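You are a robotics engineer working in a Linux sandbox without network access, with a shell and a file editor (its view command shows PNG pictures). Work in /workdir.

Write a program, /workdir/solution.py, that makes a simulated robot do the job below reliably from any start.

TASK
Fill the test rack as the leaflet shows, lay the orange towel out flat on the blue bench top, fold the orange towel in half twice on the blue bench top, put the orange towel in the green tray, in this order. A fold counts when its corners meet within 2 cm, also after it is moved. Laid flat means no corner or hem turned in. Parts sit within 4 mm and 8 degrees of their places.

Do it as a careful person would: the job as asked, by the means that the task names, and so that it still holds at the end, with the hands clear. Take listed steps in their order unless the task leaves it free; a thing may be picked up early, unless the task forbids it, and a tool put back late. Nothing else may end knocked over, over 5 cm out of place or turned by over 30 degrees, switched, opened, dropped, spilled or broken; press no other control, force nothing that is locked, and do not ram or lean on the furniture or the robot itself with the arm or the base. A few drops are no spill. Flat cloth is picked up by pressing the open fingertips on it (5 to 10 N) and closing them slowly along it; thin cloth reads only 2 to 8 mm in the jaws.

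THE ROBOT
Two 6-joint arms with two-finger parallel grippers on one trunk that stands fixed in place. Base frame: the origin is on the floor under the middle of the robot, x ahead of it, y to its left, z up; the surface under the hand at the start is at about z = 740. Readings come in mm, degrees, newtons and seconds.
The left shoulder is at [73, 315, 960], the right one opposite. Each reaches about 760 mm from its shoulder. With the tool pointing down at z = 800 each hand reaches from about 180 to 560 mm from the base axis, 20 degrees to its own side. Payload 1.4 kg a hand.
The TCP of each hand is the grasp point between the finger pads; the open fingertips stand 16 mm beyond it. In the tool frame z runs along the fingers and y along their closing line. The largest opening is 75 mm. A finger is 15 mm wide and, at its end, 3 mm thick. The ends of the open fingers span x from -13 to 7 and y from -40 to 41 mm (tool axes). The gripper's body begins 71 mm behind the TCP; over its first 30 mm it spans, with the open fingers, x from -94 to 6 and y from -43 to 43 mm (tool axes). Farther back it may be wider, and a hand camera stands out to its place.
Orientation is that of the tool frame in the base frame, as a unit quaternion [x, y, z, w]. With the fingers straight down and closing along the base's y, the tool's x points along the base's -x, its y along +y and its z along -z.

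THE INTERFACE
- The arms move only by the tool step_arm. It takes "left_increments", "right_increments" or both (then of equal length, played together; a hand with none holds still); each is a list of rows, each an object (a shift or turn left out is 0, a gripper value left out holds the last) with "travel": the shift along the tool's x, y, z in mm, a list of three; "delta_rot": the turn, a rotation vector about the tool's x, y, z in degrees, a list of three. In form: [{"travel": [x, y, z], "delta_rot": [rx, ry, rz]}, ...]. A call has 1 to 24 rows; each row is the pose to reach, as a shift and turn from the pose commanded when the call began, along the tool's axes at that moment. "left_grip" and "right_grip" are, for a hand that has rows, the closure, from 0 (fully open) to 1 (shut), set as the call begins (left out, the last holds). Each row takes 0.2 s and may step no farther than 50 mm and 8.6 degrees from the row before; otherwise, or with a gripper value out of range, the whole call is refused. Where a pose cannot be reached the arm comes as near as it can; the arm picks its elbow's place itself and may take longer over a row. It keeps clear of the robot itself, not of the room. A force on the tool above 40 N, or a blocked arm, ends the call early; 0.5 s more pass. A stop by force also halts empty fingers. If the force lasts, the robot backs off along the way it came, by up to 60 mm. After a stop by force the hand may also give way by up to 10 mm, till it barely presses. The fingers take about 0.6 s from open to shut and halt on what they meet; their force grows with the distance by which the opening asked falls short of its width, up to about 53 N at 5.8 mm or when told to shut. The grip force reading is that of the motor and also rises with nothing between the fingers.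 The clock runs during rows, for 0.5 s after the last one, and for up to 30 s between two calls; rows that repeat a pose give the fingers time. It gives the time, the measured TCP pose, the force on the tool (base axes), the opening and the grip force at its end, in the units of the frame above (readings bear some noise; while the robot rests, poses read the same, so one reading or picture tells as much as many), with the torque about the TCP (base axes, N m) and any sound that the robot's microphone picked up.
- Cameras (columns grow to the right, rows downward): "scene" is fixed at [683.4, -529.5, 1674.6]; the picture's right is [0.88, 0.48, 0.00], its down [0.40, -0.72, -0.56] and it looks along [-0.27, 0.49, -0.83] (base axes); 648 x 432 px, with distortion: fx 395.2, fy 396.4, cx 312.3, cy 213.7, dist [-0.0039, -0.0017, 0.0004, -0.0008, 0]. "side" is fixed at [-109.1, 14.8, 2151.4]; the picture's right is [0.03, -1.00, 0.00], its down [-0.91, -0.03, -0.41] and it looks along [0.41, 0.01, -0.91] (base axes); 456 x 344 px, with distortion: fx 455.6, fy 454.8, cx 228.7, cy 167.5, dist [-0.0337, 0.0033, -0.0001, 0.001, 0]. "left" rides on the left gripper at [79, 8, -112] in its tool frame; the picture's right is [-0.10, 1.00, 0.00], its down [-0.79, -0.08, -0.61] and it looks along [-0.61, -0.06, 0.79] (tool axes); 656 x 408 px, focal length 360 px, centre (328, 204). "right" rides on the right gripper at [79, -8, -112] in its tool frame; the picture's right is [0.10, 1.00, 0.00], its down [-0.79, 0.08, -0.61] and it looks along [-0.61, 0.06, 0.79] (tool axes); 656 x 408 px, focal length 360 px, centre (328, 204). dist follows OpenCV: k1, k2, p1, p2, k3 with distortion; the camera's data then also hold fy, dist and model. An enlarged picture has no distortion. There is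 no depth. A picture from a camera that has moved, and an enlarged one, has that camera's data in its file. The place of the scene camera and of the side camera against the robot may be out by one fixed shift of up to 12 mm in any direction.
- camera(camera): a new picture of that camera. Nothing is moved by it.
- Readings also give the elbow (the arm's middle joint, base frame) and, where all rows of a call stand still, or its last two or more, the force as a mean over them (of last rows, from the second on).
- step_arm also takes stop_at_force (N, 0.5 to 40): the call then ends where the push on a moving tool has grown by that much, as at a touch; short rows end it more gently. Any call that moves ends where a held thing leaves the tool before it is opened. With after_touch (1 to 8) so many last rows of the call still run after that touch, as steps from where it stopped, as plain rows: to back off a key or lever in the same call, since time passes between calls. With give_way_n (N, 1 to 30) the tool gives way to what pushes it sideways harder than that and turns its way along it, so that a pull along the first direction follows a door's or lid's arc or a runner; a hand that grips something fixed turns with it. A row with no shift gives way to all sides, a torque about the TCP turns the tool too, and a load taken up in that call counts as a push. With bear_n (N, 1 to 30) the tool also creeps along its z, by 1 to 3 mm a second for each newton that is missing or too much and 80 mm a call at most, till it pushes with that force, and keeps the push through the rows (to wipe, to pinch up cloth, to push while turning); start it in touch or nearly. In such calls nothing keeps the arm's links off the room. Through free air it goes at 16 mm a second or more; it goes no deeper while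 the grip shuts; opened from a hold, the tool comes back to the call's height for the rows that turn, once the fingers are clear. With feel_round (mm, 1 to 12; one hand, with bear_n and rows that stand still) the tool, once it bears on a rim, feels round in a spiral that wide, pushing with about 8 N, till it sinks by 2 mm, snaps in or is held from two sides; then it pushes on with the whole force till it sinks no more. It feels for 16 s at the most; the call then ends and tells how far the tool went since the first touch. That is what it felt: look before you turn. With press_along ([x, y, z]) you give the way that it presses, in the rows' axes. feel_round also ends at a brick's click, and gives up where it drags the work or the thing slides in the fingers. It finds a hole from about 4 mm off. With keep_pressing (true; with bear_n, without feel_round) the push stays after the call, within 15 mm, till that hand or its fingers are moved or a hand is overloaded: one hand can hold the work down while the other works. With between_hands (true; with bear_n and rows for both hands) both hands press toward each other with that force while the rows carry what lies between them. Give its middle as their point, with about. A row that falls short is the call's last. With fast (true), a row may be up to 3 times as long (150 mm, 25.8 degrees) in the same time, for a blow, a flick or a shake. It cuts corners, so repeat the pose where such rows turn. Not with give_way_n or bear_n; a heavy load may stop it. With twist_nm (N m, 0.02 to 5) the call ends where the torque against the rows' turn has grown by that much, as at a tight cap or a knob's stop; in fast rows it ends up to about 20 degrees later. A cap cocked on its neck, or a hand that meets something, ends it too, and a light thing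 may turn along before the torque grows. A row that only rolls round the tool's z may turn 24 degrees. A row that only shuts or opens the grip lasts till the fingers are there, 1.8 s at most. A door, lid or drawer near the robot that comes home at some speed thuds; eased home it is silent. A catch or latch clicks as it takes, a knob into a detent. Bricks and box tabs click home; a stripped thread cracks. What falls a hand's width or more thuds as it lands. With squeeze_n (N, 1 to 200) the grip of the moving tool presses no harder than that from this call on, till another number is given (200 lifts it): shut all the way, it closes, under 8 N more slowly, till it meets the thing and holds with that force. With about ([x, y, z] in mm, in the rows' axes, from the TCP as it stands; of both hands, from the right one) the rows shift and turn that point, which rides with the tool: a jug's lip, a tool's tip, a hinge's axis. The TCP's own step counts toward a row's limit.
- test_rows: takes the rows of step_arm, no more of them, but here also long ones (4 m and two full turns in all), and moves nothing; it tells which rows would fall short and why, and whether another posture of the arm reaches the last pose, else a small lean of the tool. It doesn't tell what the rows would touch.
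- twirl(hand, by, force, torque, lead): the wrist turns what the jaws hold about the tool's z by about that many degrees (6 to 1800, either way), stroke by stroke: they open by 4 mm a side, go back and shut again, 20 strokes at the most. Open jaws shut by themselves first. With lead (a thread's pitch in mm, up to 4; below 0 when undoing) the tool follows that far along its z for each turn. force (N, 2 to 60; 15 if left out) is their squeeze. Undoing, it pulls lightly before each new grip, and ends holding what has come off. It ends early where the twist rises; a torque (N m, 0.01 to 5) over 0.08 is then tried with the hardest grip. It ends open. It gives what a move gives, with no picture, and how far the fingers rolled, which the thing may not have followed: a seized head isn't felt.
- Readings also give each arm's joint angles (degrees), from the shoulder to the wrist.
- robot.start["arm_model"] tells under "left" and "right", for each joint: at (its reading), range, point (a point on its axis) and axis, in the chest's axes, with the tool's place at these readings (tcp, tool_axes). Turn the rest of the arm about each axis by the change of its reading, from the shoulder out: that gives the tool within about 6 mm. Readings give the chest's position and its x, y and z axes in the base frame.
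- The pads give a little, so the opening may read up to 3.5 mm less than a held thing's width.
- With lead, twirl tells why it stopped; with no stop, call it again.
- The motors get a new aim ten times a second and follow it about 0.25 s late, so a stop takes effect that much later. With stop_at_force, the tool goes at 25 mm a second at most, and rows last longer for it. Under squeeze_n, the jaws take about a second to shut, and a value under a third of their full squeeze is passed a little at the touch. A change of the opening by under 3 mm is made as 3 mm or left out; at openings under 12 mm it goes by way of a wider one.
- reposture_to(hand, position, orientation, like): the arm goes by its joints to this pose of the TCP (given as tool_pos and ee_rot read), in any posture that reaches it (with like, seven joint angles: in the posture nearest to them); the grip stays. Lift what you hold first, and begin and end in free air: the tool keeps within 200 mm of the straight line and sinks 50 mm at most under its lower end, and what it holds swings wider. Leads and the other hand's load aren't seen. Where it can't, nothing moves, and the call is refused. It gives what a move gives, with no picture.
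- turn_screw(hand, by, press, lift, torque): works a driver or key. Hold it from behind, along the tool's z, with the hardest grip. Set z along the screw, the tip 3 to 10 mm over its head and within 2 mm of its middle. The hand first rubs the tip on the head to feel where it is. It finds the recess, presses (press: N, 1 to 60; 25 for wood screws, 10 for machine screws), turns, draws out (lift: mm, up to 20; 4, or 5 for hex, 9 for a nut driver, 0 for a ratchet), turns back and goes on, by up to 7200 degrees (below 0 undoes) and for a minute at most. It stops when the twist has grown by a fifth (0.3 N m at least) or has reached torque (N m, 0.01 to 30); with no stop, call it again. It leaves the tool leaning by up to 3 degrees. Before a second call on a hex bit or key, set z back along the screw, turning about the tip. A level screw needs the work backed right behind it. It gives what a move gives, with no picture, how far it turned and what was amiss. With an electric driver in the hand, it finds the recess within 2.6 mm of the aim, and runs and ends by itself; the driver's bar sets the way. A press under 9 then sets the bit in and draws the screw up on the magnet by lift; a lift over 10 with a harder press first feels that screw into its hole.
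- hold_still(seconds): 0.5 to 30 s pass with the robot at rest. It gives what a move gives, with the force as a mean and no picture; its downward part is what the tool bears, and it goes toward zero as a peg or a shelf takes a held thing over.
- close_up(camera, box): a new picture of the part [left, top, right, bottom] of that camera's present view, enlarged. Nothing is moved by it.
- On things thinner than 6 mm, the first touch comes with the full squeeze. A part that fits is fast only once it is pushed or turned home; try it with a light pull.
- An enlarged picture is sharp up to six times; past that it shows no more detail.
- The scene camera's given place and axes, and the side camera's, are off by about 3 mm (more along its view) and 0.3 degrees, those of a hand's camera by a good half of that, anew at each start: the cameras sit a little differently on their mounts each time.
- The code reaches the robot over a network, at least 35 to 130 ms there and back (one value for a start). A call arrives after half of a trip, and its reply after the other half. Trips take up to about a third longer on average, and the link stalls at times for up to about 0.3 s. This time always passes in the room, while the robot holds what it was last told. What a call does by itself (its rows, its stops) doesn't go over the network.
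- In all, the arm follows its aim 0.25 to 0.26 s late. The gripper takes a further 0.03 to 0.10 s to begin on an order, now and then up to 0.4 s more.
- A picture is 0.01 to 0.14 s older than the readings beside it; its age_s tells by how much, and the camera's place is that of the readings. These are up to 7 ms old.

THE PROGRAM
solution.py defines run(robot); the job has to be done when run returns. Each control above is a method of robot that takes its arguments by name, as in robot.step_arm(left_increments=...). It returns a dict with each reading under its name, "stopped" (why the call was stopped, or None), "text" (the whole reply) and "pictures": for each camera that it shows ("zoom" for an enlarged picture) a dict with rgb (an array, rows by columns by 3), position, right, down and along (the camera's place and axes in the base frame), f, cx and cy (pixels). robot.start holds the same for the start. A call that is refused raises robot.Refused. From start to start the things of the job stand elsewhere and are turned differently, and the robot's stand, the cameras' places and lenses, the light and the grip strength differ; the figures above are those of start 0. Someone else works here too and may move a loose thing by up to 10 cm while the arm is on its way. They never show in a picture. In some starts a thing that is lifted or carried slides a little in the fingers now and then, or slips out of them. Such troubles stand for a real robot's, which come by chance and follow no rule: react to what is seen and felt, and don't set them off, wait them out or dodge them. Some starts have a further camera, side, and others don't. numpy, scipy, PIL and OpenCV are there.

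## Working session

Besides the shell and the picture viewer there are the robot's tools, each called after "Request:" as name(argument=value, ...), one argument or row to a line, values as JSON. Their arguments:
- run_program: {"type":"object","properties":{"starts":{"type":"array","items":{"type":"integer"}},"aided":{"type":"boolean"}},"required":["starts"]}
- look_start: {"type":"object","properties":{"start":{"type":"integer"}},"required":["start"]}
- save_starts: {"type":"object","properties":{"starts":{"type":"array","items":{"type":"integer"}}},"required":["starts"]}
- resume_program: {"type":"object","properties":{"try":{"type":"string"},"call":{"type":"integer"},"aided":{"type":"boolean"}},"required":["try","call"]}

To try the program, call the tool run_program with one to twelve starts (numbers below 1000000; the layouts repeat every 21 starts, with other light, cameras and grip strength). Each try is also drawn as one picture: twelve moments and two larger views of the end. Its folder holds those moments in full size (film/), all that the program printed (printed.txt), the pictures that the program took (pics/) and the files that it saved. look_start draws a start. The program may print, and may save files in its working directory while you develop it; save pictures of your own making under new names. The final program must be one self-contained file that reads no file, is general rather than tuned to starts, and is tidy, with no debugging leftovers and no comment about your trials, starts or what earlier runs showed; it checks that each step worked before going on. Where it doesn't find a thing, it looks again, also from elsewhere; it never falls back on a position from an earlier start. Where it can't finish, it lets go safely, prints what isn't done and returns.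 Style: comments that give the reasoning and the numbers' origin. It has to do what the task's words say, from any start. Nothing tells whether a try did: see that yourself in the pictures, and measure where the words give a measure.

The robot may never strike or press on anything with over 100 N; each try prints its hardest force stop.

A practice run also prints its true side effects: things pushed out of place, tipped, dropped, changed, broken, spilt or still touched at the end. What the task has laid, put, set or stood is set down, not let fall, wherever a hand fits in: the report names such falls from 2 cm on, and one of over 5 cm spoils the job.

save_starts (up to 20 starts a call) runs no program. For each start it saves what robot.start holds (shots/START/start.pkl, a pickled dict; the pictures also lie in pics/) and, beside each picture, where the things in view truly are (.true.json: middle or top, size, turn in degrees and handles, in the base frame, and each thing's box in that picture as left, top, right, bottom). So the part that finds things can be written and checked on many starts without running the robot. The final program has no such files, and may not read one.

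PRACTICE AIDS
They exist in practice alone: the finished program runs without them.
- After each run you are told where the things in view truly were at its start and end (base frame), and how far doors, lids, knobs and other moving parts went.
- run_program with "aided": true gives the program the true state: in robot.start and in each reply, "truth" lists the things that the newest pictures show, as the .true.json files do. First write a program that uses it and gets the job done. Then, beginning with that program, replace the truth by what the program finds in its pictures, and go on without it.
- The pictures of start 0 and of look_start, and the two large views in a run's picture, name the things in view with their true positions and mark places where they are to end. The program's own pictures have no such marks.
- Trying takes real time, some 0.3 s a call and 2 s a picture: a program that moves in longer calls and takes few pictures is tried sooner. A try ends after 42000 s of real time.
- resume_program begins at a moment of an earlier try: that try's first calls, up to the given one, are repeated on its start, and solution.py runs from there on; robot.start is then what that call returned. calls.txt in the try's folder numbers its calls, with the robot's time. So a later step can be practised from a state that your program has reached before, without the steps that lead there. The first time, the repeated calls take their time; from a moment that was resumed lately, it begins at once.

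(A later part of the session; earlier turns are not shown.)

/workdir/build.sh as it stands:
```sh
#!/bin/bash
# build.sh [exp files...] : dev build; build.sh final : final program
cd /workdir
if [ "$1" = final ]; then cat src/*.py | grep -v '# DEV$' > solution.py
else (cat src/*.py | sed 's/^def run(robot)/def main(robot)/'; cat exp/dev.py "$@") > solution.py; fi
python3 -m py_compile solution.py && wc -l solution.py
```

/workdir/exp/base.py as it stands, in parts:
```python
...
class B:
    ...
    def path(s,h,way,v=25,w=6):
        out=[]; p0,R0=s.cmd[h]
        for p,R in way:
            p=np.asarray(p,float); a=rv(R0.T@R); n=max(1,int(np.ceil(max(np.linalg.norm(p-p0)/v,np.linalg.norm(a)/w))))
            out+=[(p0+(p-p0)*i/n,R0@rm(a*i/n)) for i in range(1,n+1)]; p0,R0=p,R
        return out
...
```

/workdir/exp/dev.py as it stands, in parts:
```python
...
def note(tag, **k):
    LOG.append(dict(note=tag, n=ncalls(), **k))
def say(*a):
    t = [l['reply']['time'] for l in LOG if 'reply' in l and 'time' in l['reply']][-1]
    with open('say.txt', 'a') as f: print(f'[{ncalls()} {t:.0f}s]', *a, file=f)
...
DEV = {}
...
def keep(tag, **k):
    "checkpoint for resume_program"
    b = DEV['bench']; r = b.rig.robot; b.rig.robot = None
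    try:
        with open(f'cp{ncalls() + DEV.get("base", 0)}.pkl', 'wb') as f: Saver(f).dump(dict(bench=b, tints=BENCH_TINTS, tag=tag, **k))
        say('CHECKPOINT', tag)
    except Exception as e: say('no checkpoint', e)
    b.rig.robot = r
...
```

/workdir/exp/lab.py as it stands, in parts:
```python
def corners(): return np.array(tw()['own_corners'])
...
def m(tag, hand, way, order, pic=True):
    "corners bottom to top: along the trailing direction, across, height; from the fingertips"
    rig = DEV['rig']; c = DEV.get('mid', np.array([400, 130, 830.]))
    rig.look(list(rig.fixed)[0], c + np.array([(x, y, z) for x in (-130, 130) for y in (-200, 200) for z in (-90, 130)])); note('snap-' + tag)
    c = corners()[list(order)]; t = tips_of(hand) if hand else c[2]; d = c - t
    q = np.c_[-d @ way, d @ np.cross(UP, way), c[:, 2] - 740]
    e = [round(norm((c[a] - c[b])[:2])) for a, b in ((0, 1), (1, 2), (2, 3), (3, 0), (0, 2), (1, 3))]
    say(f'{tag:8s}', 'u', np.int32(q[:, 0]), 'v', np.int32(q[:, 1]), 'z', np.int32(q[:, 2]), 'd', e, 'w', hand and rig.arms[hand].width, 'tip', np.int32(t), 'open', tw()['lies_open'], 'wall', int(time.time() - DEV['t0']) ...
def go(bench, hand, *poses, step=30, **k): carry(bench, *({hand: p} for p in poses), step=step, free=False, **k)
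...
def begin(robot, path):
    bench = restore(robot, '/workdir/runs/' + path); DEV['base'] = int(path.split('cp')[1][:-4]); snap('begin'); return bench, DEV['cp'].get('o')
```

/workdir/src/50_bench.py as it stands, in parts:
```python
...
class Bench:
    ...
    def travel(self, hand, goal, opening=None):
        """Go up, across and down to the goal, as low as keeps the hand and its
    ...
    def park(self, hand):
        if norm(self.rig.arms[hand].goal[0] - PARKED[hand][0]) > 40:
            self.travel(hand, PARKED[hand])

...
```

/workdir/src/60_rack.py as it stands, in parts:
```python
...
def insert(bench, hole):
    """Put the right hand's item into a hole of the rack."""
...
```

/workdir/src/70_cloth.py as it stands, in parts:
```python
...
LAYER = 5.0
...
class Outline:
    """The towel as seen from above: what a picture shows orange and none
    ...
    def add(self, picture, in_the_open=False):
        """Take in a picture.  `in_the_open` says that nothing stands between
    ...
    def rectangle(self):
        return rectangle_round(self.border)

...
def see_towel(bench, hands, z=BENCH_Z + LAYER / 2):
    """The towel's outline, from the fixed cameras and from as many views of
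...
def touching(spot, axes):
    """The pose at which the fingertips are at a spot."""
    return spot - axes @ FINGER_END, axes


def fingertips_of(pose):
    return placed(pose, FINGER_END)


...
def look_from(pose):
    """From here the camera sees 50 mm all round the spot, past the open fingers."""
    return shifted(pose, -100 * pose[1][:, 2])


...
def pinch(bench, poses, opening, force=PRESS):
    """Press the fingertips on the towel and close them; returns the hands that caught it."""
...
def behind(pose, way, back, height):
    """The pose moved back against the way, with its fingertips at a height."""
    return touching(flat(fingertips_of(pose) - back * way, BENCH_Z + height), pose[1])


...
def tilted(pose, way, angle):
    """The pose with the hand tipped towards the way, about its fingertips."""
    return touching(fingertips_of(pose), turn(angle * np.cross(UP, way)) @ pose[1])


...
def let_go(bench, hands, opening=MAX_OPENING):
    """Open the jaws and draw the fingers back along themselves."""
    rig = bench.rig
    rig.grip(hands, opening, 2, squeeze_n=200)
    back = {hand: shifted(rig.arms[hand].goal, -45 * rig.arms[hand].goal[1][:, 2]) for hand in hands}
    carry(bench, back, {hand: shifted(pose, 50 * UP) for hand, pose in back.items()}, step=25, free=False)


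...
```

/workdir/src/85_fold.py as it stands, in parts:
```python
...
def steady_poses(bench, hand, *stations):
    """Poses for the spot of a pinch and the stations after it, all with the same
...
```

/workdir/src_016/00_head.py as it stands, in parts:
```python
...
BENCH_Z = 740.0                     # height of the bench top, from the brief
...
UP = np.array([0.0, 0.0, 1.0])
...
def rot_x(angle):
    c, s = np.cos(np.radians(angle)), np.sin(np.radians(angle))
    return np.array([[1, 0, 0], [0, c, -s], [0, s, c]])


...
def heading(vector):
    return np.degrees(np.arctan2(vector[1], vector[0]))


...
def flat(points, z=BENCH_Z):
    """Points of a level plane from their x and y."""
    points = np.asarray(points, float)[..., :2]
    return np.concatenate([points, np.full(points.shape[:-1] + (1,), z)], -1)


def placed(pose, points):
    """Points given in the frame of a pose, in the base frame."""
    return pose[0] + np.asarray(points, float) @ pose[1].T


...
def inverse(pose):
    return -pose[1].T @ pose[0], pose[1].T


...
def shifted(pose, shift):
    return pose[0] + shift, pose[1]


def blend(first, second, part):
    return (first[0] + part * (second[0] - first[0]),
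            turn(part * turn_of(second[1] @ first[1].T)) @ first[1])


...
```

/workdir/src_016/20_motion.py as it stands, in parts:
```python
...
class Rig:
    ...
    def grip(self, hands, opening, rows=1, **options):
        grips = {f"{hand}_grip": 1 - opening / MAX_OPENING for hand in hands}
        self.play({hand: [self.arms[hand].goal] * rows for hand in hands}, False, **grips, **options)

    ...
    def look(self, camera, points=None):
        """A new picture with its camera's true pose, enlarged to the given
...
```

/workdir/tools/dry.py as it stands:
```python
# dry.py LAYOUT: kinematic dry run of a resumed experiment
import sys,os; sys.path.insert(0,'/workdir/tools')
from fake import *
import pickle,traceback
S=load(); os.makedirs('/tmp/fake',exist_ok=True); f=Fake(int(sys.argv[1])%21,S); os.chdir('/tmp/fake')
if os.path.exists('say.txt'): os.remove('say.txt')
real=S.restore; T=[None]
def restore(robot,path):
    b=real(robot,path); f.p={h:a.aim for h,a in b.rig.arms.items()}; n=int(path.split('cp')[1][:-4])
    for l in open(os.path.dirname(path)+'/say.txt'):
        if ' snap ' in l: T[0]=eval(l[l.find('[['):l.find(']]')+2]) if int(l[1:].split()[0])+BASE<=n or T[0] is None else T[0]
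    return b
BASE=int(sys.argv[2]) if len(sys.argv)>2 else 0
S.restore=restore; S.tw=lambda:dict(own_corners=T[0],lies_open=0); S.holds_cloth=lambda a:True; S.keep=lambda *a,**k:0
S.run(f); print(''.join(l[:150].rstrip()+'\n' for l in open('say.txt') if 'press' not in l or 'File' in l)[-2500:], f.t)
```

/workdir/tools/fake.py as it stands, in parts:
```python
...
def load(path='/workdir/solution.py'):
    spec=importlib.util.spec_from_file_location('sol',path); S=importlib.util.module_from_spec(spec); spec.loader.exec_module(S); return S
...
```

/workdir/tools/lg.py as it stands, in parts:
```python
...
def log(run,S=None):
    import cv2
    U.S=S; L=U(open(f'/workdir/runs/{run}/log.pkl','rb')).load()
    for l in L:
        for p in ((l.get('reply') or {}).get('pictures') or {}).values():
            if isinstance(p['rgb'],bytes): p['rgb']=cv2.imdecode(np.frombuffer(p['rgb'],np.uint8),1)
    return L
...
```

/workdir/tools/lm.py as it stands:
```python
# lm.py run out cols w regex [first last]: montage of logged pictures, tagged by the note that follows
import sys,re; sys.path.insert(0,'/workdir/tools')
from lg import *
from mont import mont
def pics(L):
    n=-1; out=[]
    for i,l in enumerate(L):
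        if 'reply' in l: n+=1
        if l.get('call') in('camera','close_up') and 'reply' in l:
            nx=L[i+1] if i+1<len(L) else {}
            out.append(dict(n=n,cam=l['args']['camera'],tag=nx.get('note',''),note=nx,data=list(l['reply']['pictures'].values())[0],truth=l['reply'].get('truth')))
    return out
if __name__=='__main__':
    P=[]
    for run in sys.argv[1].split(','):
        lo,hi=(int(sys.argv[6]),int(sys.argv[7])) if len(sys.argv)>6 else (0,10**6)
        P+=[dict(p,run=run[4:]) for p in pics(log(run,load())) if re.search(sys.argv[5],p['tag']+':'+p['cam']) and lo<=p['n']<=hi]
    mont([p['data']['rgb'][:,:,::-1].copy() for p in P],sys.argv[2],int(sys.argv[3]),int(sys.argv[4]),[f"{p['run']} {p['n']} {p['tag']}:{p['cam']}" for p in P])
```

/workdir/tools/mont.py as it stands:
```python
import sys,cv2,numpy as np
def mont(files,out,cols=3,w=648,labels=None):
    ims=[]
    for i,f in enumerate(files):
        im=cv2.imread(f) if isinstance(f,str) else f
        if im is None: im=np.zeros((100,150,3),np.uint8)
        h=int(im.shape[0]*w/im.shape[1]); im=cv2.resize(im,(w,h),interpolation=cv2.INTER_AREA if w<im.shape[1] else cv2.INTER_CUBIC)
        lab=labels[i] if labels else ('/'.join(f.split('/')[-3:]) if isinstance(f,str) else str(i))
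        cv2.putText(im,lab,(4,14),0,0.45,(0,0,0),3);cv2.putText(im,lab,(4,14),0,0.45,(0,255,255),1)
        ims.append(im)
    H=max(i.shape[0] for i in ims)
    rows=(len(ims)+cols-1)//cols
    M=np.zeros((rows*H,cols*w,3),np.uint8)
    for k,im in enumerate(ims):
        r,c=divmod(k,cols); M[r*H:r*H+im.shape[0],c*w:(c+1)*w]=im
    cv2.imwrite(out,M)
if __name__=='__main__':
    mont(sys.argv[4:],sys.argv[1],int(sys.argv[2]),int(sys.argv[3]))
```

View /workdir/v/p.png

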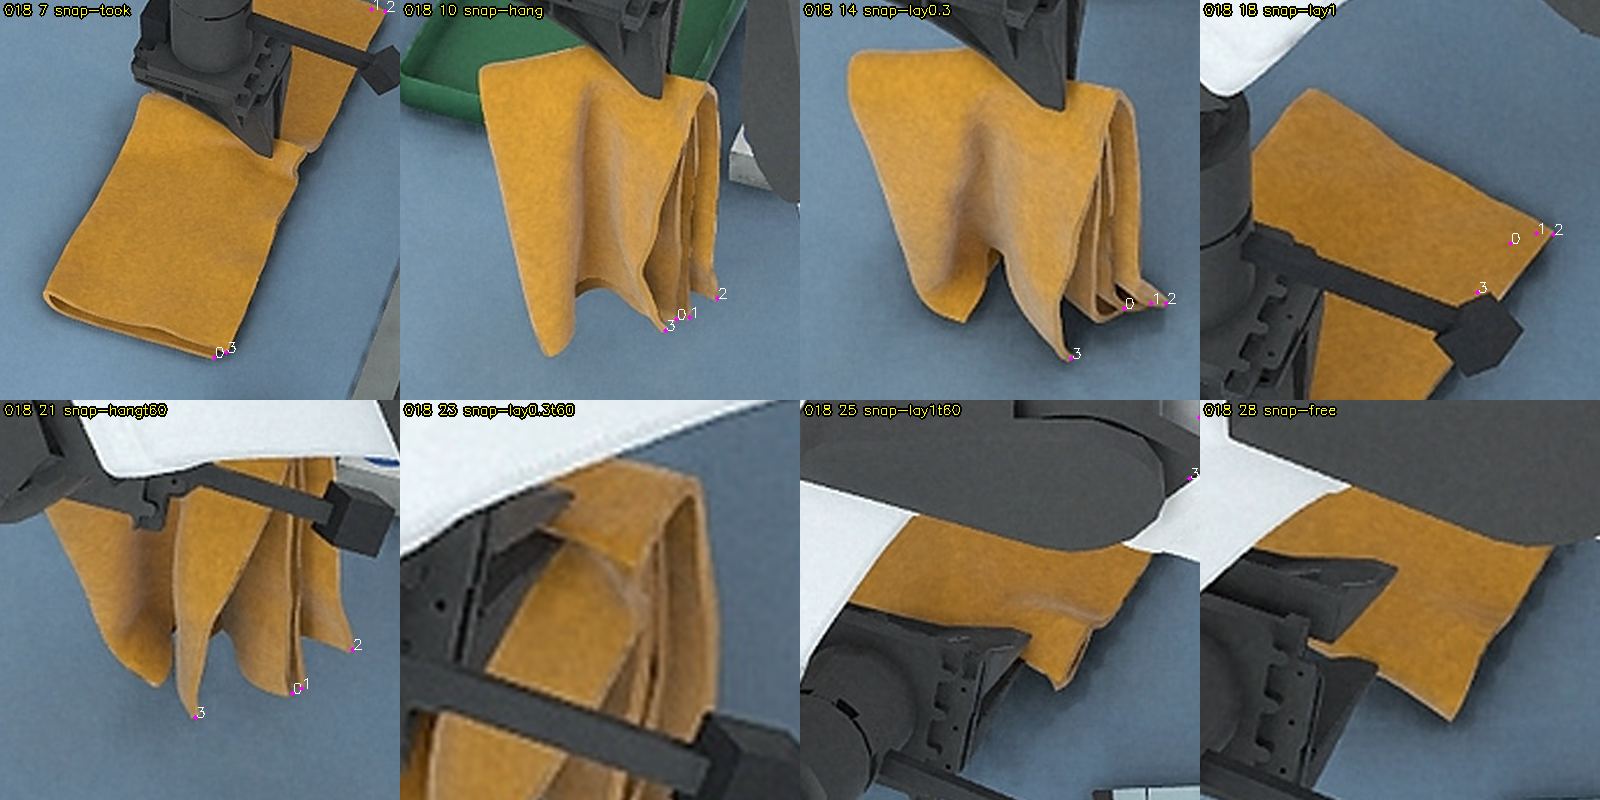

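```bash
cd /workdir
cat > exp/x2.py <<'E'
def over(bench, h, pose, end, way, tilt, top, order, marks=(0.5,)):
    a, b = fingertips_of(pose), fingertips_of(end)
    def station(part):
        p = blend(pose, end, (1 - np.cos(np.pi * part)) / 2); return tilted(shifted(p, top * np.sin(np.pi * part) * UP), way, tilt * part)
    parts = np.linspace(0, 1, 21)[1:]; k = 0
    for mark in list(marks) + [1]:
        n = (parts <= mark + 1e-6).sum(); go(bench, h, *map(station, parts[k:n])); k = n; m(f'arc{mark}', h, -way, order)
def main(robot):
    bench, o = begin(robot, '017_start115/cp175.pkl'); h = 'left'; order = (0, 3, 2, 1); c = corners()
    a, b = (c[1] + c[2]) / 2, (c[0] + c[3]) / 2
    pose, end = steady_poses(bench, h, (flat(a + [45, 34, 0], BENCH_Z + 2 * LAYER), 0), (flat(b + [45, -65, 0], BENCH_Z + 40), 0))
    bench.travel(h, look_from(pose), 75); pinch(bench, {h: pose}, 56, 9); m('took', h, -Y, order); bench.rig.look(h); note('pinched')
    over(bench, h, pose, end, Y, 55, 120, order)
    bench.rig.look(h); note('pinched')
    bench.rig.grip([h], 40, 2, squeeze_n=200); m('open', h, -Y, order)
    let_go(bench, [h], 40); bench.park(h); m('free', None, -Y, order); keep('fold2')
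E
./build.sh exp/lab.py exp/x2.py && python3 tools/dry.py 115
```

```text
2379 solution.py
[1 0s] snap begin [[320, 292, 743], [309, -104, 743], [296, -103, 747], [312, 292, 748]] 0 w [74.7, 56.3] wall 0
[7 15s]   closed [('left', 0.0, 0)]
[9 18s] took     u [366 366 -28 -29] v [-28 -36 -52 -39] z [3 8 7 3] d [8, 395, 13, 396, 396, 396] w 0.0 tip [348 -74 774] open 0 wall 0
[12 21s] arc0.5   u [ 211  211 -183 -184] v [-36 -44 -60 -47] z [3 8 7 3] d [8, 395, 13, 396, 396, 396] w 0.0 tip [356  80 888] open 0 wall 0
[14 25s] arc1     u [  62   62 -332 -333] v [-45 -53 -69 -56] z [3 8 7 3] d [8, 395, 13, 396, 396, 396] w 0.0 tip [365 229 777] open 0 wall 0
[17 26s] open     u [  62   62 -332 -333] v [-45 -53 -69 -56] z [3 8 7 3] d [8, 395, 13, 396, 396, 396] w 40.0 tip [365 229 777] open 0 wall 0
[21 33s] free     u [395 395   0  -1] v [24 16  0 13] z [3 8 7 3] d [8, 395, 13, 396, 396, 396] w None tip [ 296 -103  747] open 0 wall 0
 33.2
```

Request:
resume_program(
  try="017_start115",
  call=175,
  aided=true,
)

```text
start 115: the program ran to its end; ended at 396 s after 19 calls; force stops 0; side effects: kit acidity on the floor; kit vial on the floor; kit ammonia on the floor; kit nitrite on the floor; kit vial on the floor; kit cup on the floor; picture: runs/019_start115/film.png
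truly, at the start (base frame, mm): acidity test bottle middle [225.0, 126.0, 776.0], turned -117.0 degrees; sample vial middle [259.0, 460.0, 770.0], turned 159.0 degrees; ammonia test bottle middle [340.0, 409.0, 776.0], turned -32.0 degrees; sample vial middle [253.0, 317.0, 770.0], turned 8.0 degrees; nitrite test bottle middle [441.0, 515.0, 776.0], turned 59.0 degrees; sample vial middle [461.0, 207.0, 770.0], turned 161.0 degrees; sample cup middle [351.0, 296.0, 765.0], turned 107.0 degrees; orange towel middle [511.0, 342.0, 761.0], its own corners [[515.0, 373.0, 743.0], [585.0, 258.0, 743.0], [536.0, 230.0, 759.0], [428.0, 428.0, 743.0]], 29% lying open; blue bench top top [565.0, 40.0, 740.0], turned -90.0 degrees; green tray top [480.0, -300.0, 744.0], turned -90.0 degrees; test rack middle [295.0, -280.0, 754.0], turned -90.0 degrees; towel tray middle [480.0, -300.0, 755.0], turned -90.0 degrees
truly, at the end (base frame, mm): sample vial middle [256.0, 318.0, 750.0], turned 23.0 degrees; orange towel middle [369.0, 198.0, 752.0], its own corners [[311.0, 278.0, 743.0], [323.0, 300.0, 755.0], [322.0, 315.0, 743.0], [303.0, 278.0, 748.0]], 28% lying open; blue bench top top [565.0, 40.0, 740.0], turned -90.0 degrees; green tray top [480.0, -300.0, 744.0], turned -90.0 degrees; test rack middle [295.0, -280.0, 754.0], turned -90.0 degrees; towel tray middle [480.0, -300.0, 755.0], turned -90.0 degrees
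```

```bash
cd /workdir; cut -c1-200 runs/019_start115/say.txt; python3 tools/e3.py 019 'snap-(took|arc|open|free)|pinched' 4 400
```

```text
[1 360s] snap begin [[320, 292, 743], [309, -104, 743], [296, -103, 747], [312, 292, 748]] 0.5 w [74.7, 56.3] wall 0
[4 370s]   press [('left', 14.4, 19, array([0.3, 0.5, 7.7]))]
[5 373s]   closed [('left', 8.5, 42.0)]
[7 375s] took     u [348 348 -26 -13] v [-33 -41 -31 -35] z [ 3  8 25  3] d [8, 375, 14, 362, 375, 362] w 8.3 tip [344 -70 757] open 0.46 wall 112
[10 379s] arc0.5   u [194 194 -23 -14] v [-44 -52 -30 -38] z [  3   8 159 123] d [8, 219, 12, 209, 218, 209] w 7.7 tip [355  83 878] open 0.29 wall 152
[12 382s] arc1     u [ 45  45  -6 -20] v [-51 -59 -24 -33] z [ 3  8 66 28] d [8, 63, 17, 68, 59, 71] w 7.6 tip [362 232 776] open 0.24 wall 195
[15 388s] open     u [ 47  47   5 -13] v [-53 -61 -50 -43] z [ 3  8 66 28] d [8, 43, 20, 62, 42, 64] w 40.5 tip [364 230 778] open 0.24 wall 259
[19 396s] free     u [-37 -37   0 -15] v [-11 -19   0   1] z [ 3  8  3 15] d [8, 42, 15, 25, 39, 30] w None tip [322 315 743] open 0.28 wall 297
[19 396s] CHECKPOINT fold2
```

View /workdir/v/p.png

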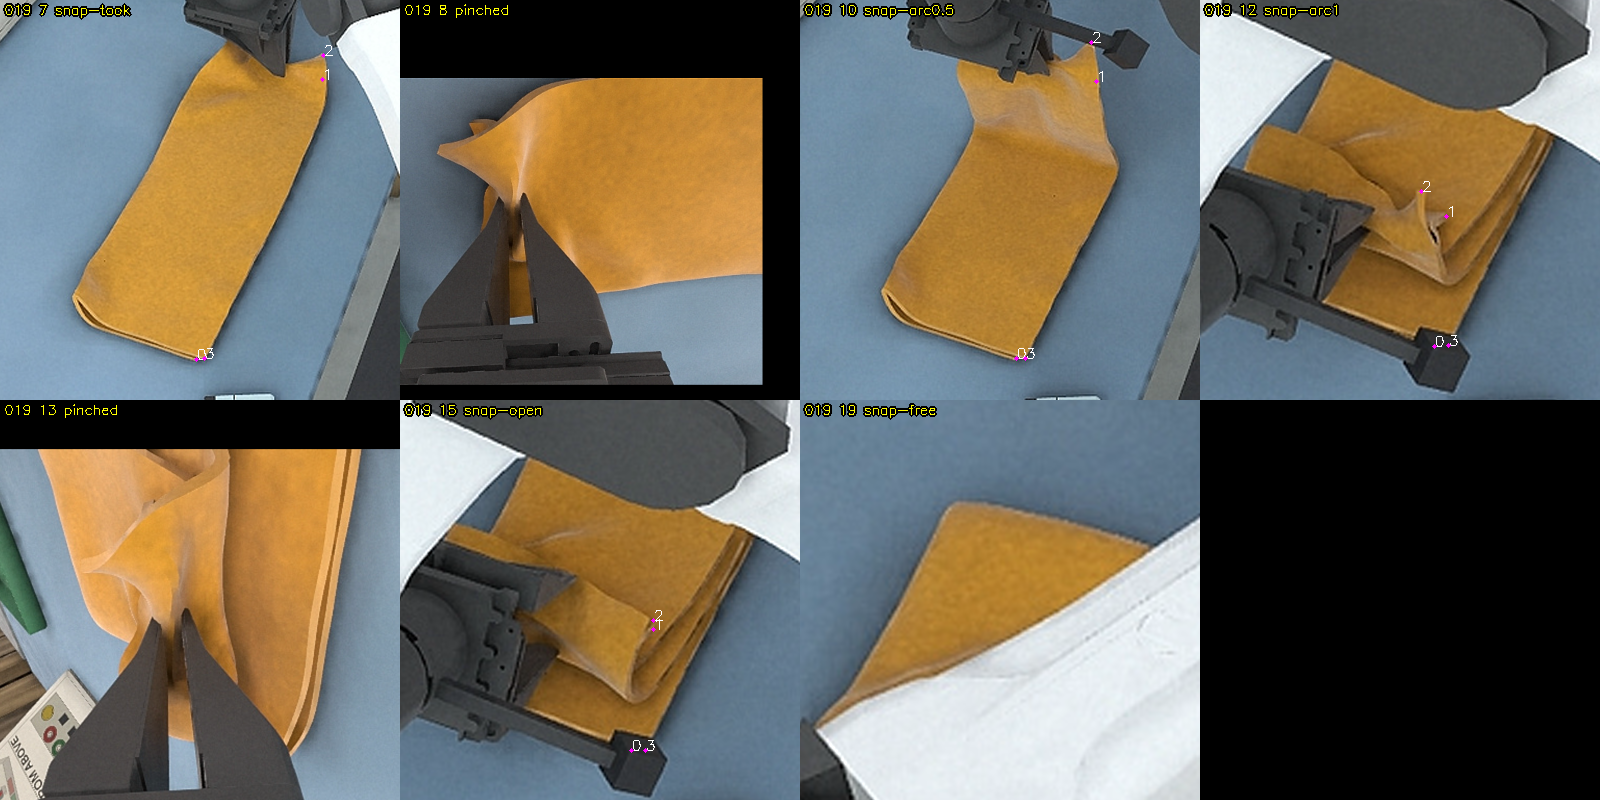

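```bash
cd /workdir
grep -n "def transfer" -A26 exp/t4.py | cut -c1-220; grep -h -A12 -E '\] (MOVE|TRANSFER)' runs/016_start*/say.txt | grep -E 'MOVE|TRANSFER|press|closed|RECT|snap (took|hang|laid)' | cut -c1-170; grep -h 'RECT fold2' runs/016_start*/say.txt | cut -c1-170
```

```text
[380 786s] MOVE 30 70
[384 799s]   press [('right', 12.1, 11, array([-2.3, -2.1, 10.9]))]
[385 802s]   closed [('right', 10.5, 38.6)]
[388 804s] snap took [[309, 56, 743], [318, 99, 755], [285, 99, 743], [327, 105, 743]] 0.27 w [74.9, 10.5] wall 5440
[391 811s] snap hang [[412, -127, 794], [418, -89, 792], [395, -115, 781], [422, -99, 766]] 0.1 w [74.9, 10.5] wall 5546
[393 815s] snap laid [[408, -247, 747], [423, -216, 761], [393, -217, 747], [422, -207, 750]] 0.27 w [74.9, 10.5] wall 5623
[403 831s] RECT tray [ 469.6 -318.8] -1 [167.2 229.7] area 0.315 true [37 33 31 43] 0.29 pairs [[-14, -41], [30, 1], [-15, -31], [29, 11]]
[329 659s] MOVE 15 56
[333 671s]   press [('right', 12.0, 12, array([-1.1, -2.4, 10.1]))]
[334 675s]   closed [('right', 11.0, 39.7)]
[337 676s] snap took [[330, 136, 744], [318, 129, 743], [310, 94, 743], [350, 121, 759]] 0.27 w [74.8, 10.5] wall 4908
[340 683s] snap hang [[455, -100, 761], [441, -114, 759], [422, -133, 774], [459, -74, 787]] 0.1 w [74.8, 9.5] wall 5023
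[342 687s] snap laid [[425, -199, 747], [412, -207, 747], [397, -235, 747], [434, -213, 765]] 0.26 w [74.8, 9.5] wall 5126
[350 698s] RECT tray [ 472.2 -316.7] -6 [172.3 237.6] area 0.319 true [16 31 46 24] 0.29 pairs [[-9, 14], [14, 28], [14, 8], [37, 22]]
[269 529s] MOVE 15 56
[273 542s]   press [('right', 16.7, 16, array([-4.5, -4.5, 12.3]))]
[274 545s]   closed [('right', 10.3, 37.6)]
[277 547s] snap took [[358, 145, 755], [364, 106, 743], [369, 162, 744], [340, 149, 743]] 0.26 w [75.1, 8.4] wall 3551
[280 554s] snap hang [[528, -85, 795], [540, -135, 790], [541, -93, 759], [524, -104, 776]] 0.1 w [75.1, 8.4] wall 3640
[282 558s] snap laid [[500, -235, 760], [501, -265, 747], [509, -212, 749], [486, -233, 747]] 0.25 w [75.1, 8.4] wall 3712
[290 570s] RECT tray [ 572.6 -319.1] 1 [169.2 221.7] area 0.306 true [32 53 31 19] 0.28 pairs [[14, -2], [-9, -53], [-1, 30], [-24, -21]]
[376 779s] RECT fold2 [363.   1.] 0 [167. 219.] area 0.312 true [49 32 42 52] 0.29 pairs [[-17, -50], [31, 5], [-6, -48], [42, 7]]
[325 652s] RECT fold2 [374.1  30.3] -10 [169.3 219.5] area 0.312 true [14 35 51 25] 0.29 pairs [[-18, 10], [7, 35], [12, 8], [37, 33]]
[291 590s] RECT fold2 [410.9  69.7] -5 [158.6 233.3] area 0.296 true [50 68 44 22] 0.28 pairs [[-13, 3], [60, 34], [-50, 3], [23, 34]]
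[264 520s] RECT fold2 [415.   65.3] -1 [160.8 225. ] area 0.297 true [44 56 31 20] 0.29 pairs [[17, -2], [-8, -56], [-5, 43], [-30, -11]]
```

```bash
cd /workdir; cat >> exp/lab.py <<'E'
def arc(bench, h, pose, end, way, tilt, top, lo, hi):
    def station(part):
        p = blend(pose, end, (1 - np.cos(np.pi * part)) / 2); return tilted(shifted(p, top * np.sin(np.pi * part) * UP), way, tilt * max(0, 2 * part - 1))
    go(bench, h, *map(station, np.linspace(lo, hi, 10)[1:]))
def transfer(bench, order, tilt=20, last=20, opening=60, side=-20, force=7.5, beyond=8):
    h = 'right'; DEV['mid'] = np.array([430, -50, 830.]); o = Outline(bench, BENCH_Z + 10).add(bench.rig.look(list(bench.rig.fixed)[0]))
    tray = bench.tray[0]; end, way = placed(tray, np.array([side, -87, 34])), -tray[1][:, 1]
    o = see_towel(bench, ['right'], BENCH_Z + 10)
    box, sides = o.rectangle(); local = placed(inverse(box), flat(o.border)); fold = local[abs(local[:, 0] - side) < 12, 1].min()
    spot = placed(box, [side, fold - beyond, 0] + opening / 2 * rot_x(tilt)[:, 1]); say('packet', box[0], round(heading(box[1][:, 0])), sides, 'spot', spot)
    pose, final = steady_poses(bench, h, (spot, heading(box[1][:, 0]), tilt), (end, heading(tray[1][:, 0]), last))
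    bench.travel(h, look_from(pose), 75); pinch(bench, {h: pose}, opening, force); m('took', h, way, order); bench.rig.look(h); note('pinched')
    back = -box[1][:, 1]
    go(bench, h, behind(pose, back, 60, 130), behind(pose, back, 110, 230), behind(final, way, 270, 225), step=25); m('hang', h, way, order)
    DEV['mid'] = tray[0] + [0, 0, 60]
    parts = np.linspace(0, 1, 15)
    go(bench, h, *(behind(final, way, 240 * (1 - p), 195 - (195 - 34) * p * (0.35 + 0.65 * p)) for p in parts)); m('laid', h, way, order)
    let_go(bench, [h], 45); bench.park(h); m('tray', None, way, order)
E
cat > exp/x3.py <<'E'
def main(robot):
    bench, o = begin(robot, '017_start115/cp175.pkl'); h = 'left'; order = (0, 3, 2, 1); c = corners()
    a, b = (c[1] + c[2]) / 2, (c[0] + c[3]) / 2
    pose, end = steady_poses(bench, h, (flat(a + [45, 34, 0], BENCH_Z + 2 * LAYER), 0), (flat(b + [45, -90, 0], BENCH_Z + 40), 0))
    bench.travel(h, look_from(pose), 75); pinch(bench, {h: pose}, 56, 9)
    arc(bench, h, pose, end, Y, 55, 120, 0, 0.5); bench.rig.look(h); note('top'); m('top', h, -Y, order)
    c = corners(); end = touching(flat((c[0] + c[3]) / 2 + [42, -77, 0], BENCH_Z + 40), end[1])
    arc(bench, h, pose, end, Y, 55, 120, 0.5, 1); m('end', h, -Y, order)
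    let_go(bench, [h], 40); bench.park(h); m('free', None, -Y, order); keep('fold2')
    transfer(bench, order)
E
./build.sh exp/lab.py exp/x3.py && python3 tools/dry.py 115
```

```text
2391 solution.py
sol.Trouble: the right hand can't reach the towel where it lies
[1 0s] snap begin [[320, 292, 743], [309, -104, 743], [296, -103, 747], [312, 292, 748]] 0 w [74.7, 56.3] wall 0
[7 15s]   closed [('left', 0.0, 0)]
[11 21s] top      u [ 224  224 -170 -171] v [-36 -44 -60 -47] z [3 8 7 3] d [8, 395, 13, 396, 396, 396] w 0.0 tip [356  67 888] open 0 wall 0
[13 26s] end      u [  75   75 -319 -320] v [-39 -47 -63 -50] z [3 8 7 3] d [8, 395, 13, 396, 396, 396] w 0.0 tip [359 216 778] open 0 wall 0
[17 34s] free     u [395 395   0  -1] v [24 16  0 13] z [3 8 7 3] d [8, 395, 13, 396, 396, 396] w None tip [ 296 -103  747] open 0 wall 0
[23 41s] packet [759. 130. 740.] 45 [25.  64.6] spot [726.1 134.6 750.3]
[23 41s] Traceback (most recent call last):
  File "/workdir/solution.py", line 2283, in run
    try: main(Logged(robot))
         ~~~~^^^^^^^^^^^^^^^
  File "/workdir/solution.py", line 2391, in main
    transfer(bench, order)
    ~~~~~~~~^^^^^^^^^^^^^^
  File "/workdir/solution.py", line 2374, in transfer
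    pose, final = steady_poses(bench, h, (spot, heading(box[1][:, 0]), tilt), (end, heading(tray[1][:, 0]), last))
                  ~~~~~~~~~~~~^^^^^^^^^^^^^^^^^^^^^^^^^^^^^^^^^^^^^^^^^^^^^^^^^^^^^^^^^^^^^^^^^^^^^^^^^^^^^^^^^^^^
  File "/workdir/solution.py", line 2153, in steady_poses
    raise Trouble(f"the {hand} hand can't reach the towel where it lies")
sol.Trouble: the right hand can't reach the towel where it lies

 41.4
```

Request:
resume_program(
  try="017_start115",
  call=175,
  aided=true,
)

```text
start 115: the program ran to its end; ended at 432 s after 35 calls; force stops 0; side effects: kit acidity on the floor; kit vial on the floor; kit ammonia on the floor; kit nitrite on the floor; kit vial on the floor; kit cup on the floor; picture: runs/020_start115/film.png
truly, at the start (base frame, mm): acidity test bottle middle [225.0, 126.0, 776.0], turned -117.0 degrees; sample vial middle [259.0, 460.0, 770.0], turned 159.0 degrees; ammonia test bottle middle [340.0, 409.0, 776.0], turned -32.0 degrees; sample vial middle [253.0, 317.0, 770.0], turned 8.0 degrees; nitrite test bottle middle [441.0, 515.0, 776.0], turned 59.0 degrees; sample vial middle [461.0, 207.0, 770.0], turned 161.0 degrees; sample cup middle [351.0, 296.0, 765.0], turned 107.0 degrees; orange towel middle [511.0, 342.0, 761.0], its own corners [[515.0, 373.0, 743.0], [585.0, 258.0, 743.0], [536.0, 230.0, 759.0], [428.0, 428.0, 743.0]], 29% lying open; blue bench top top [565.0, 40.0, 740.0], turned -90.0 degrees; green tray top [480.0, -300.0, 744.0], turned -90.0 degrees; test rack middle [295.0, -280.0, 754.0], turned -90.0 degrees; towel tray middle [480.0, -300.0, 755.0], turned -90.0 degrees
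truly, at the end (base frame, mm): sample vial middle [256.0, 318.0, 750.0], turned 23.0 degrees; orange towel middle [468.0, -318.0, 756.0], its own corners [[393.0, -236.0, 747.0], [403.0, -234.0, 765.0], [401.0, -218.0, 758.0], [395.0, -228.0, 751.0]], 26% lying open; blue bench top top [565.0, 40.0, 740.0], turned -90.0 degrees; green tray top [480.0, -300.0, 744.0], turned -90.0 degrees; test rack middle [295.0, -280.0, 754.0], turned -90.0 degrees; towel tray middle [480.0, -300.0, 755.0], turned -90.0 degrees
```

```bash
cd /workdir; cut -c1-200 runs/020_start115/say.txt; python3 tools/e3.py 020 'snap-(took|top|end|free|hang|laid|tray)|pinched|^top' 4 400
```

```text
[1 360s] snap begin [[320, 292, 743], [309, -104, 743], [296, -103, 747], [312, 292, 748]] 0.5 w [74.7, 56.3] wall 0
[4 370s]   press [('left', 14.4, 19, array([-0.5,  1.4,  7.7]))]
[5 373s]   closed [('left', 8.3, 43.2)]
[9 378s] top      u [212 212 -29  -9] v [-43 -51 -34 -39] z [  3   8 150 121] d [8, 243, 21, 222, 242, 222] w 8.3 tip [354  65 880] open 0.31 wall 94
[11 384s] end      u [ 72  72  -5 -22] v [-39 -47 -23 -33] z [ 3  8 67 28] d [8, 82, 20, 95, 80, 96] w 7.4 tip [350 205 775] open 0.25 wall 127
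[15 396s] free     u [ 59  58   0 -22] v [12  4  0 13] z [ 3  8 61 29] d [8, 58, 26, 81, 60, 81] w None tip [299 220 801] open 0.25 wall 183
[15 396s] CHECKPOINT fold2
[20 402s] packet [365.  182.6 740. ] -3 [154.2 203.3] spot [341.1 104.7 750.3]
[22 408s]   press [('right', 19.4, 17, array([-1.5, -3.9, 11.3]))]
[23 412s]   closed [('right', 9.2, 42.9)]
[25 414s] took     u [151 150 166 148] v [-36 -45 -46 -39] z [ 3  8 13 20] d [9, 16, 19, 4, 18, 6] w 9.2 tip [341 110 765] open 0.25 wall 271
[29 421s] hang     u [-10   1  17  29] v [-58 -61 -56 -49] z [50 52 51 76] d [12, 17, 14, 41, 28, 30] w 8.5 tip [ 459 -120  965] open 0.08 wall 391
[31 425s] laid     u [151 159 168 153] v [-65 -63 -57 -55] z [ 7 11 18 25] d [8, 11, 15, 10, 19, 10] w 8.5 tip [ 458 -387  774] open 0.24 wall 469
[35 432s] tray     u [-18 -10   0 -16] v [-8 -6  0  2] z [ 7 11 18 25] d [8, 12, 16, 10, 20, 10] w None tip [ 401 -218  758] open 0.26 wall 510
```

View /workdir/v/p.png

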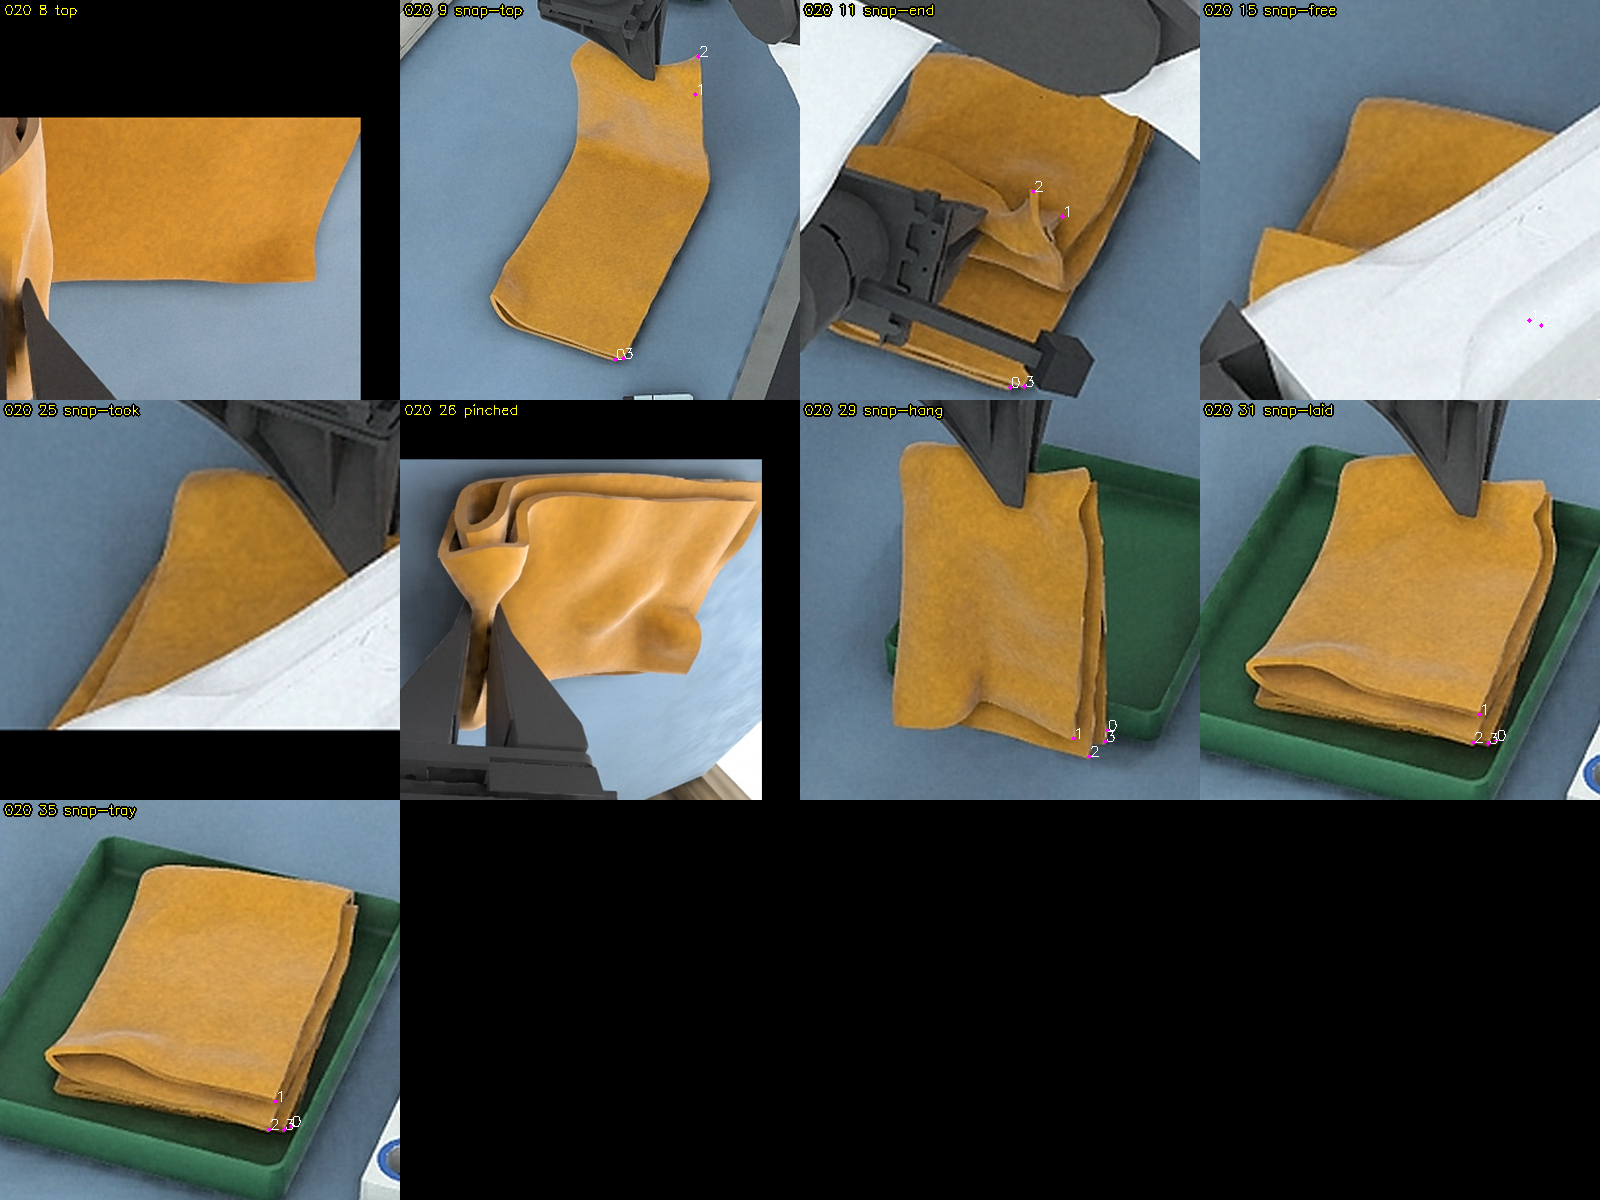

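```bash
cd /workdir; python3 tools/e3.py 020 'outline' 4 400; python3 - <<'E'
import sys; sys.path.insert(0,'tools')
from lm import *
S=load()
for p in pics(log('020_start115',S)):
    t=[t for t in p['truth'] or [] if t['name']=='orange towel']
    print(p['n'],p['tag'],p['cam'],t and t[0]['own_corners'])
E
cat runs/020_start115/calls.txt | tail -38 | cut -c1-120
```

```text
1 snap-begin scene [[320.0, 292.0, 743.0], [309.0, -104.0, 743.0], [296.0, -103.0, 747.0], [312.0, 292.0, 748.0]]
8 top left [[311.0, 278.0, 743.0], [315.0, 56.0, 861.0], [320.0, 36.0, 890.0], [303.0, 278.0, 748.0]]
9 snap-top scene [[311.0, 278.0, 743.0], [315.0, 56.0, 861.0], [320.0, 36.0, 890.0], [303.0, 278.0, 748.0]]
11 snap-end scene [[311.0, 278.0, 743.0], [317.0, 183.0, 768.0], [327.0, 200.0, 807.0], [303.0, 278.0, 748.0]]
15 snap-free scene [[311.0, 279.0, 743.0], [312.0, 198.0, 769.0], [299.0, 220.0, 801.0], [303.0, 278.0, 748.0]]
16 outline scene [[311.0, 279.0, 743.0], [312.0, 198.0, 769.0], [299.0, 220.0, 801.0], [303.0, 278.0, 748.0]]
17 outline scene [[311.0, 279.0, 743.0], [312.0, 198.0, 769.0], [299.0, 220.0, 801.0], [303.0, 278.0, 748.0]]
18 outline side [[311.0, 279.0, 743.0], [312.0, 198.0, 769.0], [299.0, 220.0, 801.0], [303.0, 278.0, 748.0]]
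20 outline right [[311.0, 279.0, 743.0], [312.0, 198.0, 769.0], [299.0, 220.0, 801.0], [303.0, 278.0, 748.0]]
25 snap-took scene [[305.0, 262.0, 743.0], [302.0, 259.0, 760.0], [295.0, 277.0, 753.0], [296.0, 261.0, 748.0]]
26 pinched right [[305.0, 262.0, 743.0], [302.0, 259.0, 760.0], [295.0, 277.0, 753.0], [296.0, 261.0, 748.0]]
29 snap-hang scene [[401.0, -131.0, 790.0], [410.0, -91.0, 816.0], [403.0, -103.0, 791.0], [398.0, -119.0, 792.0]]
31 snap-laid scene [[393.0, -236.0, 747.0], [403.0, -234.0, 765.0], [401.0, -219.0, 758.0], [395.0, -228.0, 751.0]]
35 snap-tray scene [[393.0, -236.0, 747.0], [403.0, -234.0, 765.0], [401.0, -218.0, 758.0], [395.0, -228.0, 751.0]]
173 357.6 s step_arm
174 359.8 s step_arm
175 359.9 s close_up
176 359.9 s close_up
177 365.4 s step_arm
178 367.0 s step_arm
179 370.2 s step_arm
180 373.4 s step_arm
181 375.3 s step_arm
182 378.5 s step_arm
183 378.6 s camera
184 378.7 s close_up
185 383.7 s step_arm
186 383.7 s close_up
187 389.5 s step_arm
188 391.7 s step_arm
189 396.3 s step_arm
190 396.4 s close_up
191 396.5 s camera
192 396.7 s camera
193 396.9 s camera
194 402.4 s step_arm
195 402.4 s camera
196 405.0 s step_arm
197 408.1 s step_arm
198 411.5 s step_arm
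199 413.5 s step_arm
200 413.6 s close_up
201 413.6 s camera
202 419.0 s step_arm
203 420.6 s step_arm
204 420.7 s close_up
205 425.2 s step_arm
206 425.3 s close_up
207 426.5 s step_arm
208 428.7 s step_arm
209 431.9 s step_arm
210 432.0 s close_up
```

View /workdir/v/p.png

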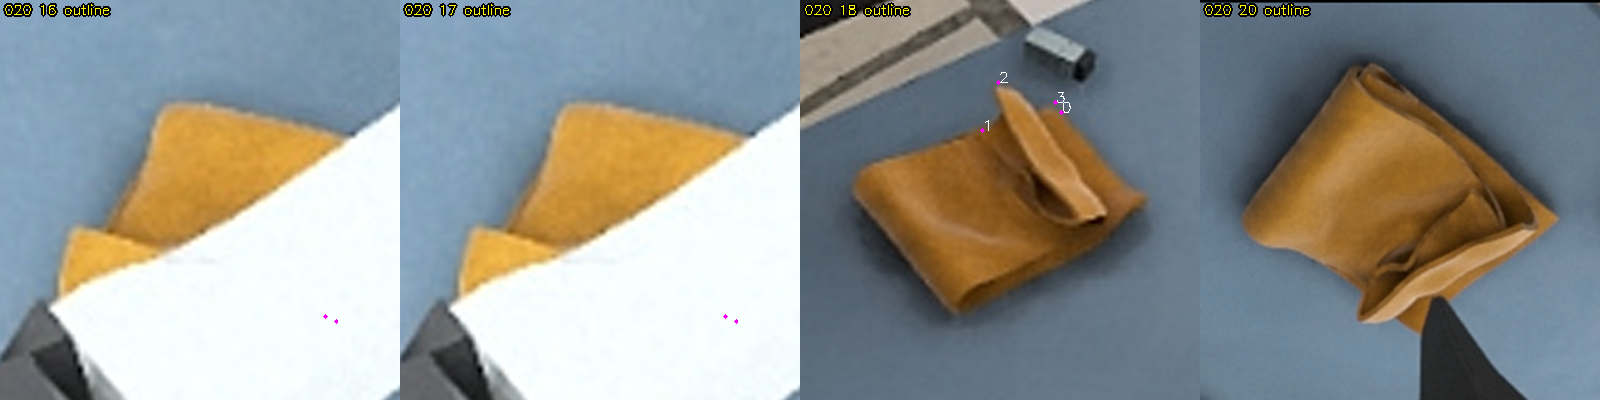

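```bash
cd /workdir
cat >> exp/lab.py <<'E'
def variant(first, *choices):
    import glob
    n = max(int(os.path.basename(d)[:3]) for d in glob.glob('/workdir/runs/0*') if os.path.exists(d + '/film.png')) + 1
    v = choices[min(max(n - first, 0), len(choices) - 1)]; say('VARIANT', n, *v); return v
import os
E
sed -i "s/rig.look(list(rig.fixed)\[0\], c +/rig.look(list(rig.fixed)[DEV.get('cam', 0)], c +/" exp/lab.py
cat > exp/x4.py <<'E'
def main(robot):
    bench, o = begin(robot, '017_start115/cp175.pkl'); h = 'left'; order = (0, 3, 2, 1); c = corners()
    tilt0, opening, inset, tilt, wide, high = variant(21, (10, 56, 16, 55, 50, 45), (10, 56, 8, 55, 50, 45), (0, 44, 24, 55, 50, 45), (10, 56, 16, 0, 75, 45))
    a, b = (c[1] + c[2]) / 2, (c[0] + c[3]) / 2; short = inset + opening / 2 + 5
    pose, end = steady_poses(bench, h, (flat(a + [45, inset, 0], BENCH_Z + (5 if tilt0 else 10)), 0, tilt0), (flat(b + [45, -short - 14, 0], BENCH_Z + high), 0))
    bench.travel(h, shifted(pose, 60 * UP), 75); pinch(bench, {h: pose}, opening, 9); bench.rig.look(h); note('pinched')
    arc(bench, h, pose, end, Y, tilt, 120, 0, 0.5); m('top', h, -Y, order)
    c = corners(); end = touching(flat((c[0] + c[3]) / 2 + [42, -short, 0], BENCH_Z + high), end[1])
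    arc(bench, h, pose, end, Y, tilt, 120, 0.5, 1); m('end', h, -Y, order)
    let_go(bench, [h], wide); DEV['cam'] = 1; m('free', None, -Y, order); keep('fold2')
E
./build.sh exp/lab.py exp/x4.py && python3 tools/dry.py 115
```

```text
2396 solution.py
[1 0s] snap begin [[320, 292, 743], [309, -104, 743], [296, -103, 747], [312, 292, 748]] 0 w [74.7, 56.3] wall 0
[1 0s] VARIANT 21 10 56 16 55 50 45
[7 15s]   closed [('left', 0.0, 0)]
[11 21s] top      u [ 219  219 -175 -176] v [-35 -43 -59 -46] z [3 8 7 3] d [8, 395, 13, 396, 396, 396] w 0.0 tip [355  72 888] open 0 wall 0
[13 26s] end      u [  45   45 -349 -350] v [-44 -52 -68 -55] z [3 8 7 3] d [8, 395, 13, 396, 396, 396] w 0.0 tip [364 246 784] open 0 wall 0
[16 29s] free     u [395 395   0  -1] v [24 16  0 13] z [3 8 7 3] d [8, 395, 13, 396, 396, 396] w None tip [ 296 -103  747] open 0 wall 0
 29.2
```

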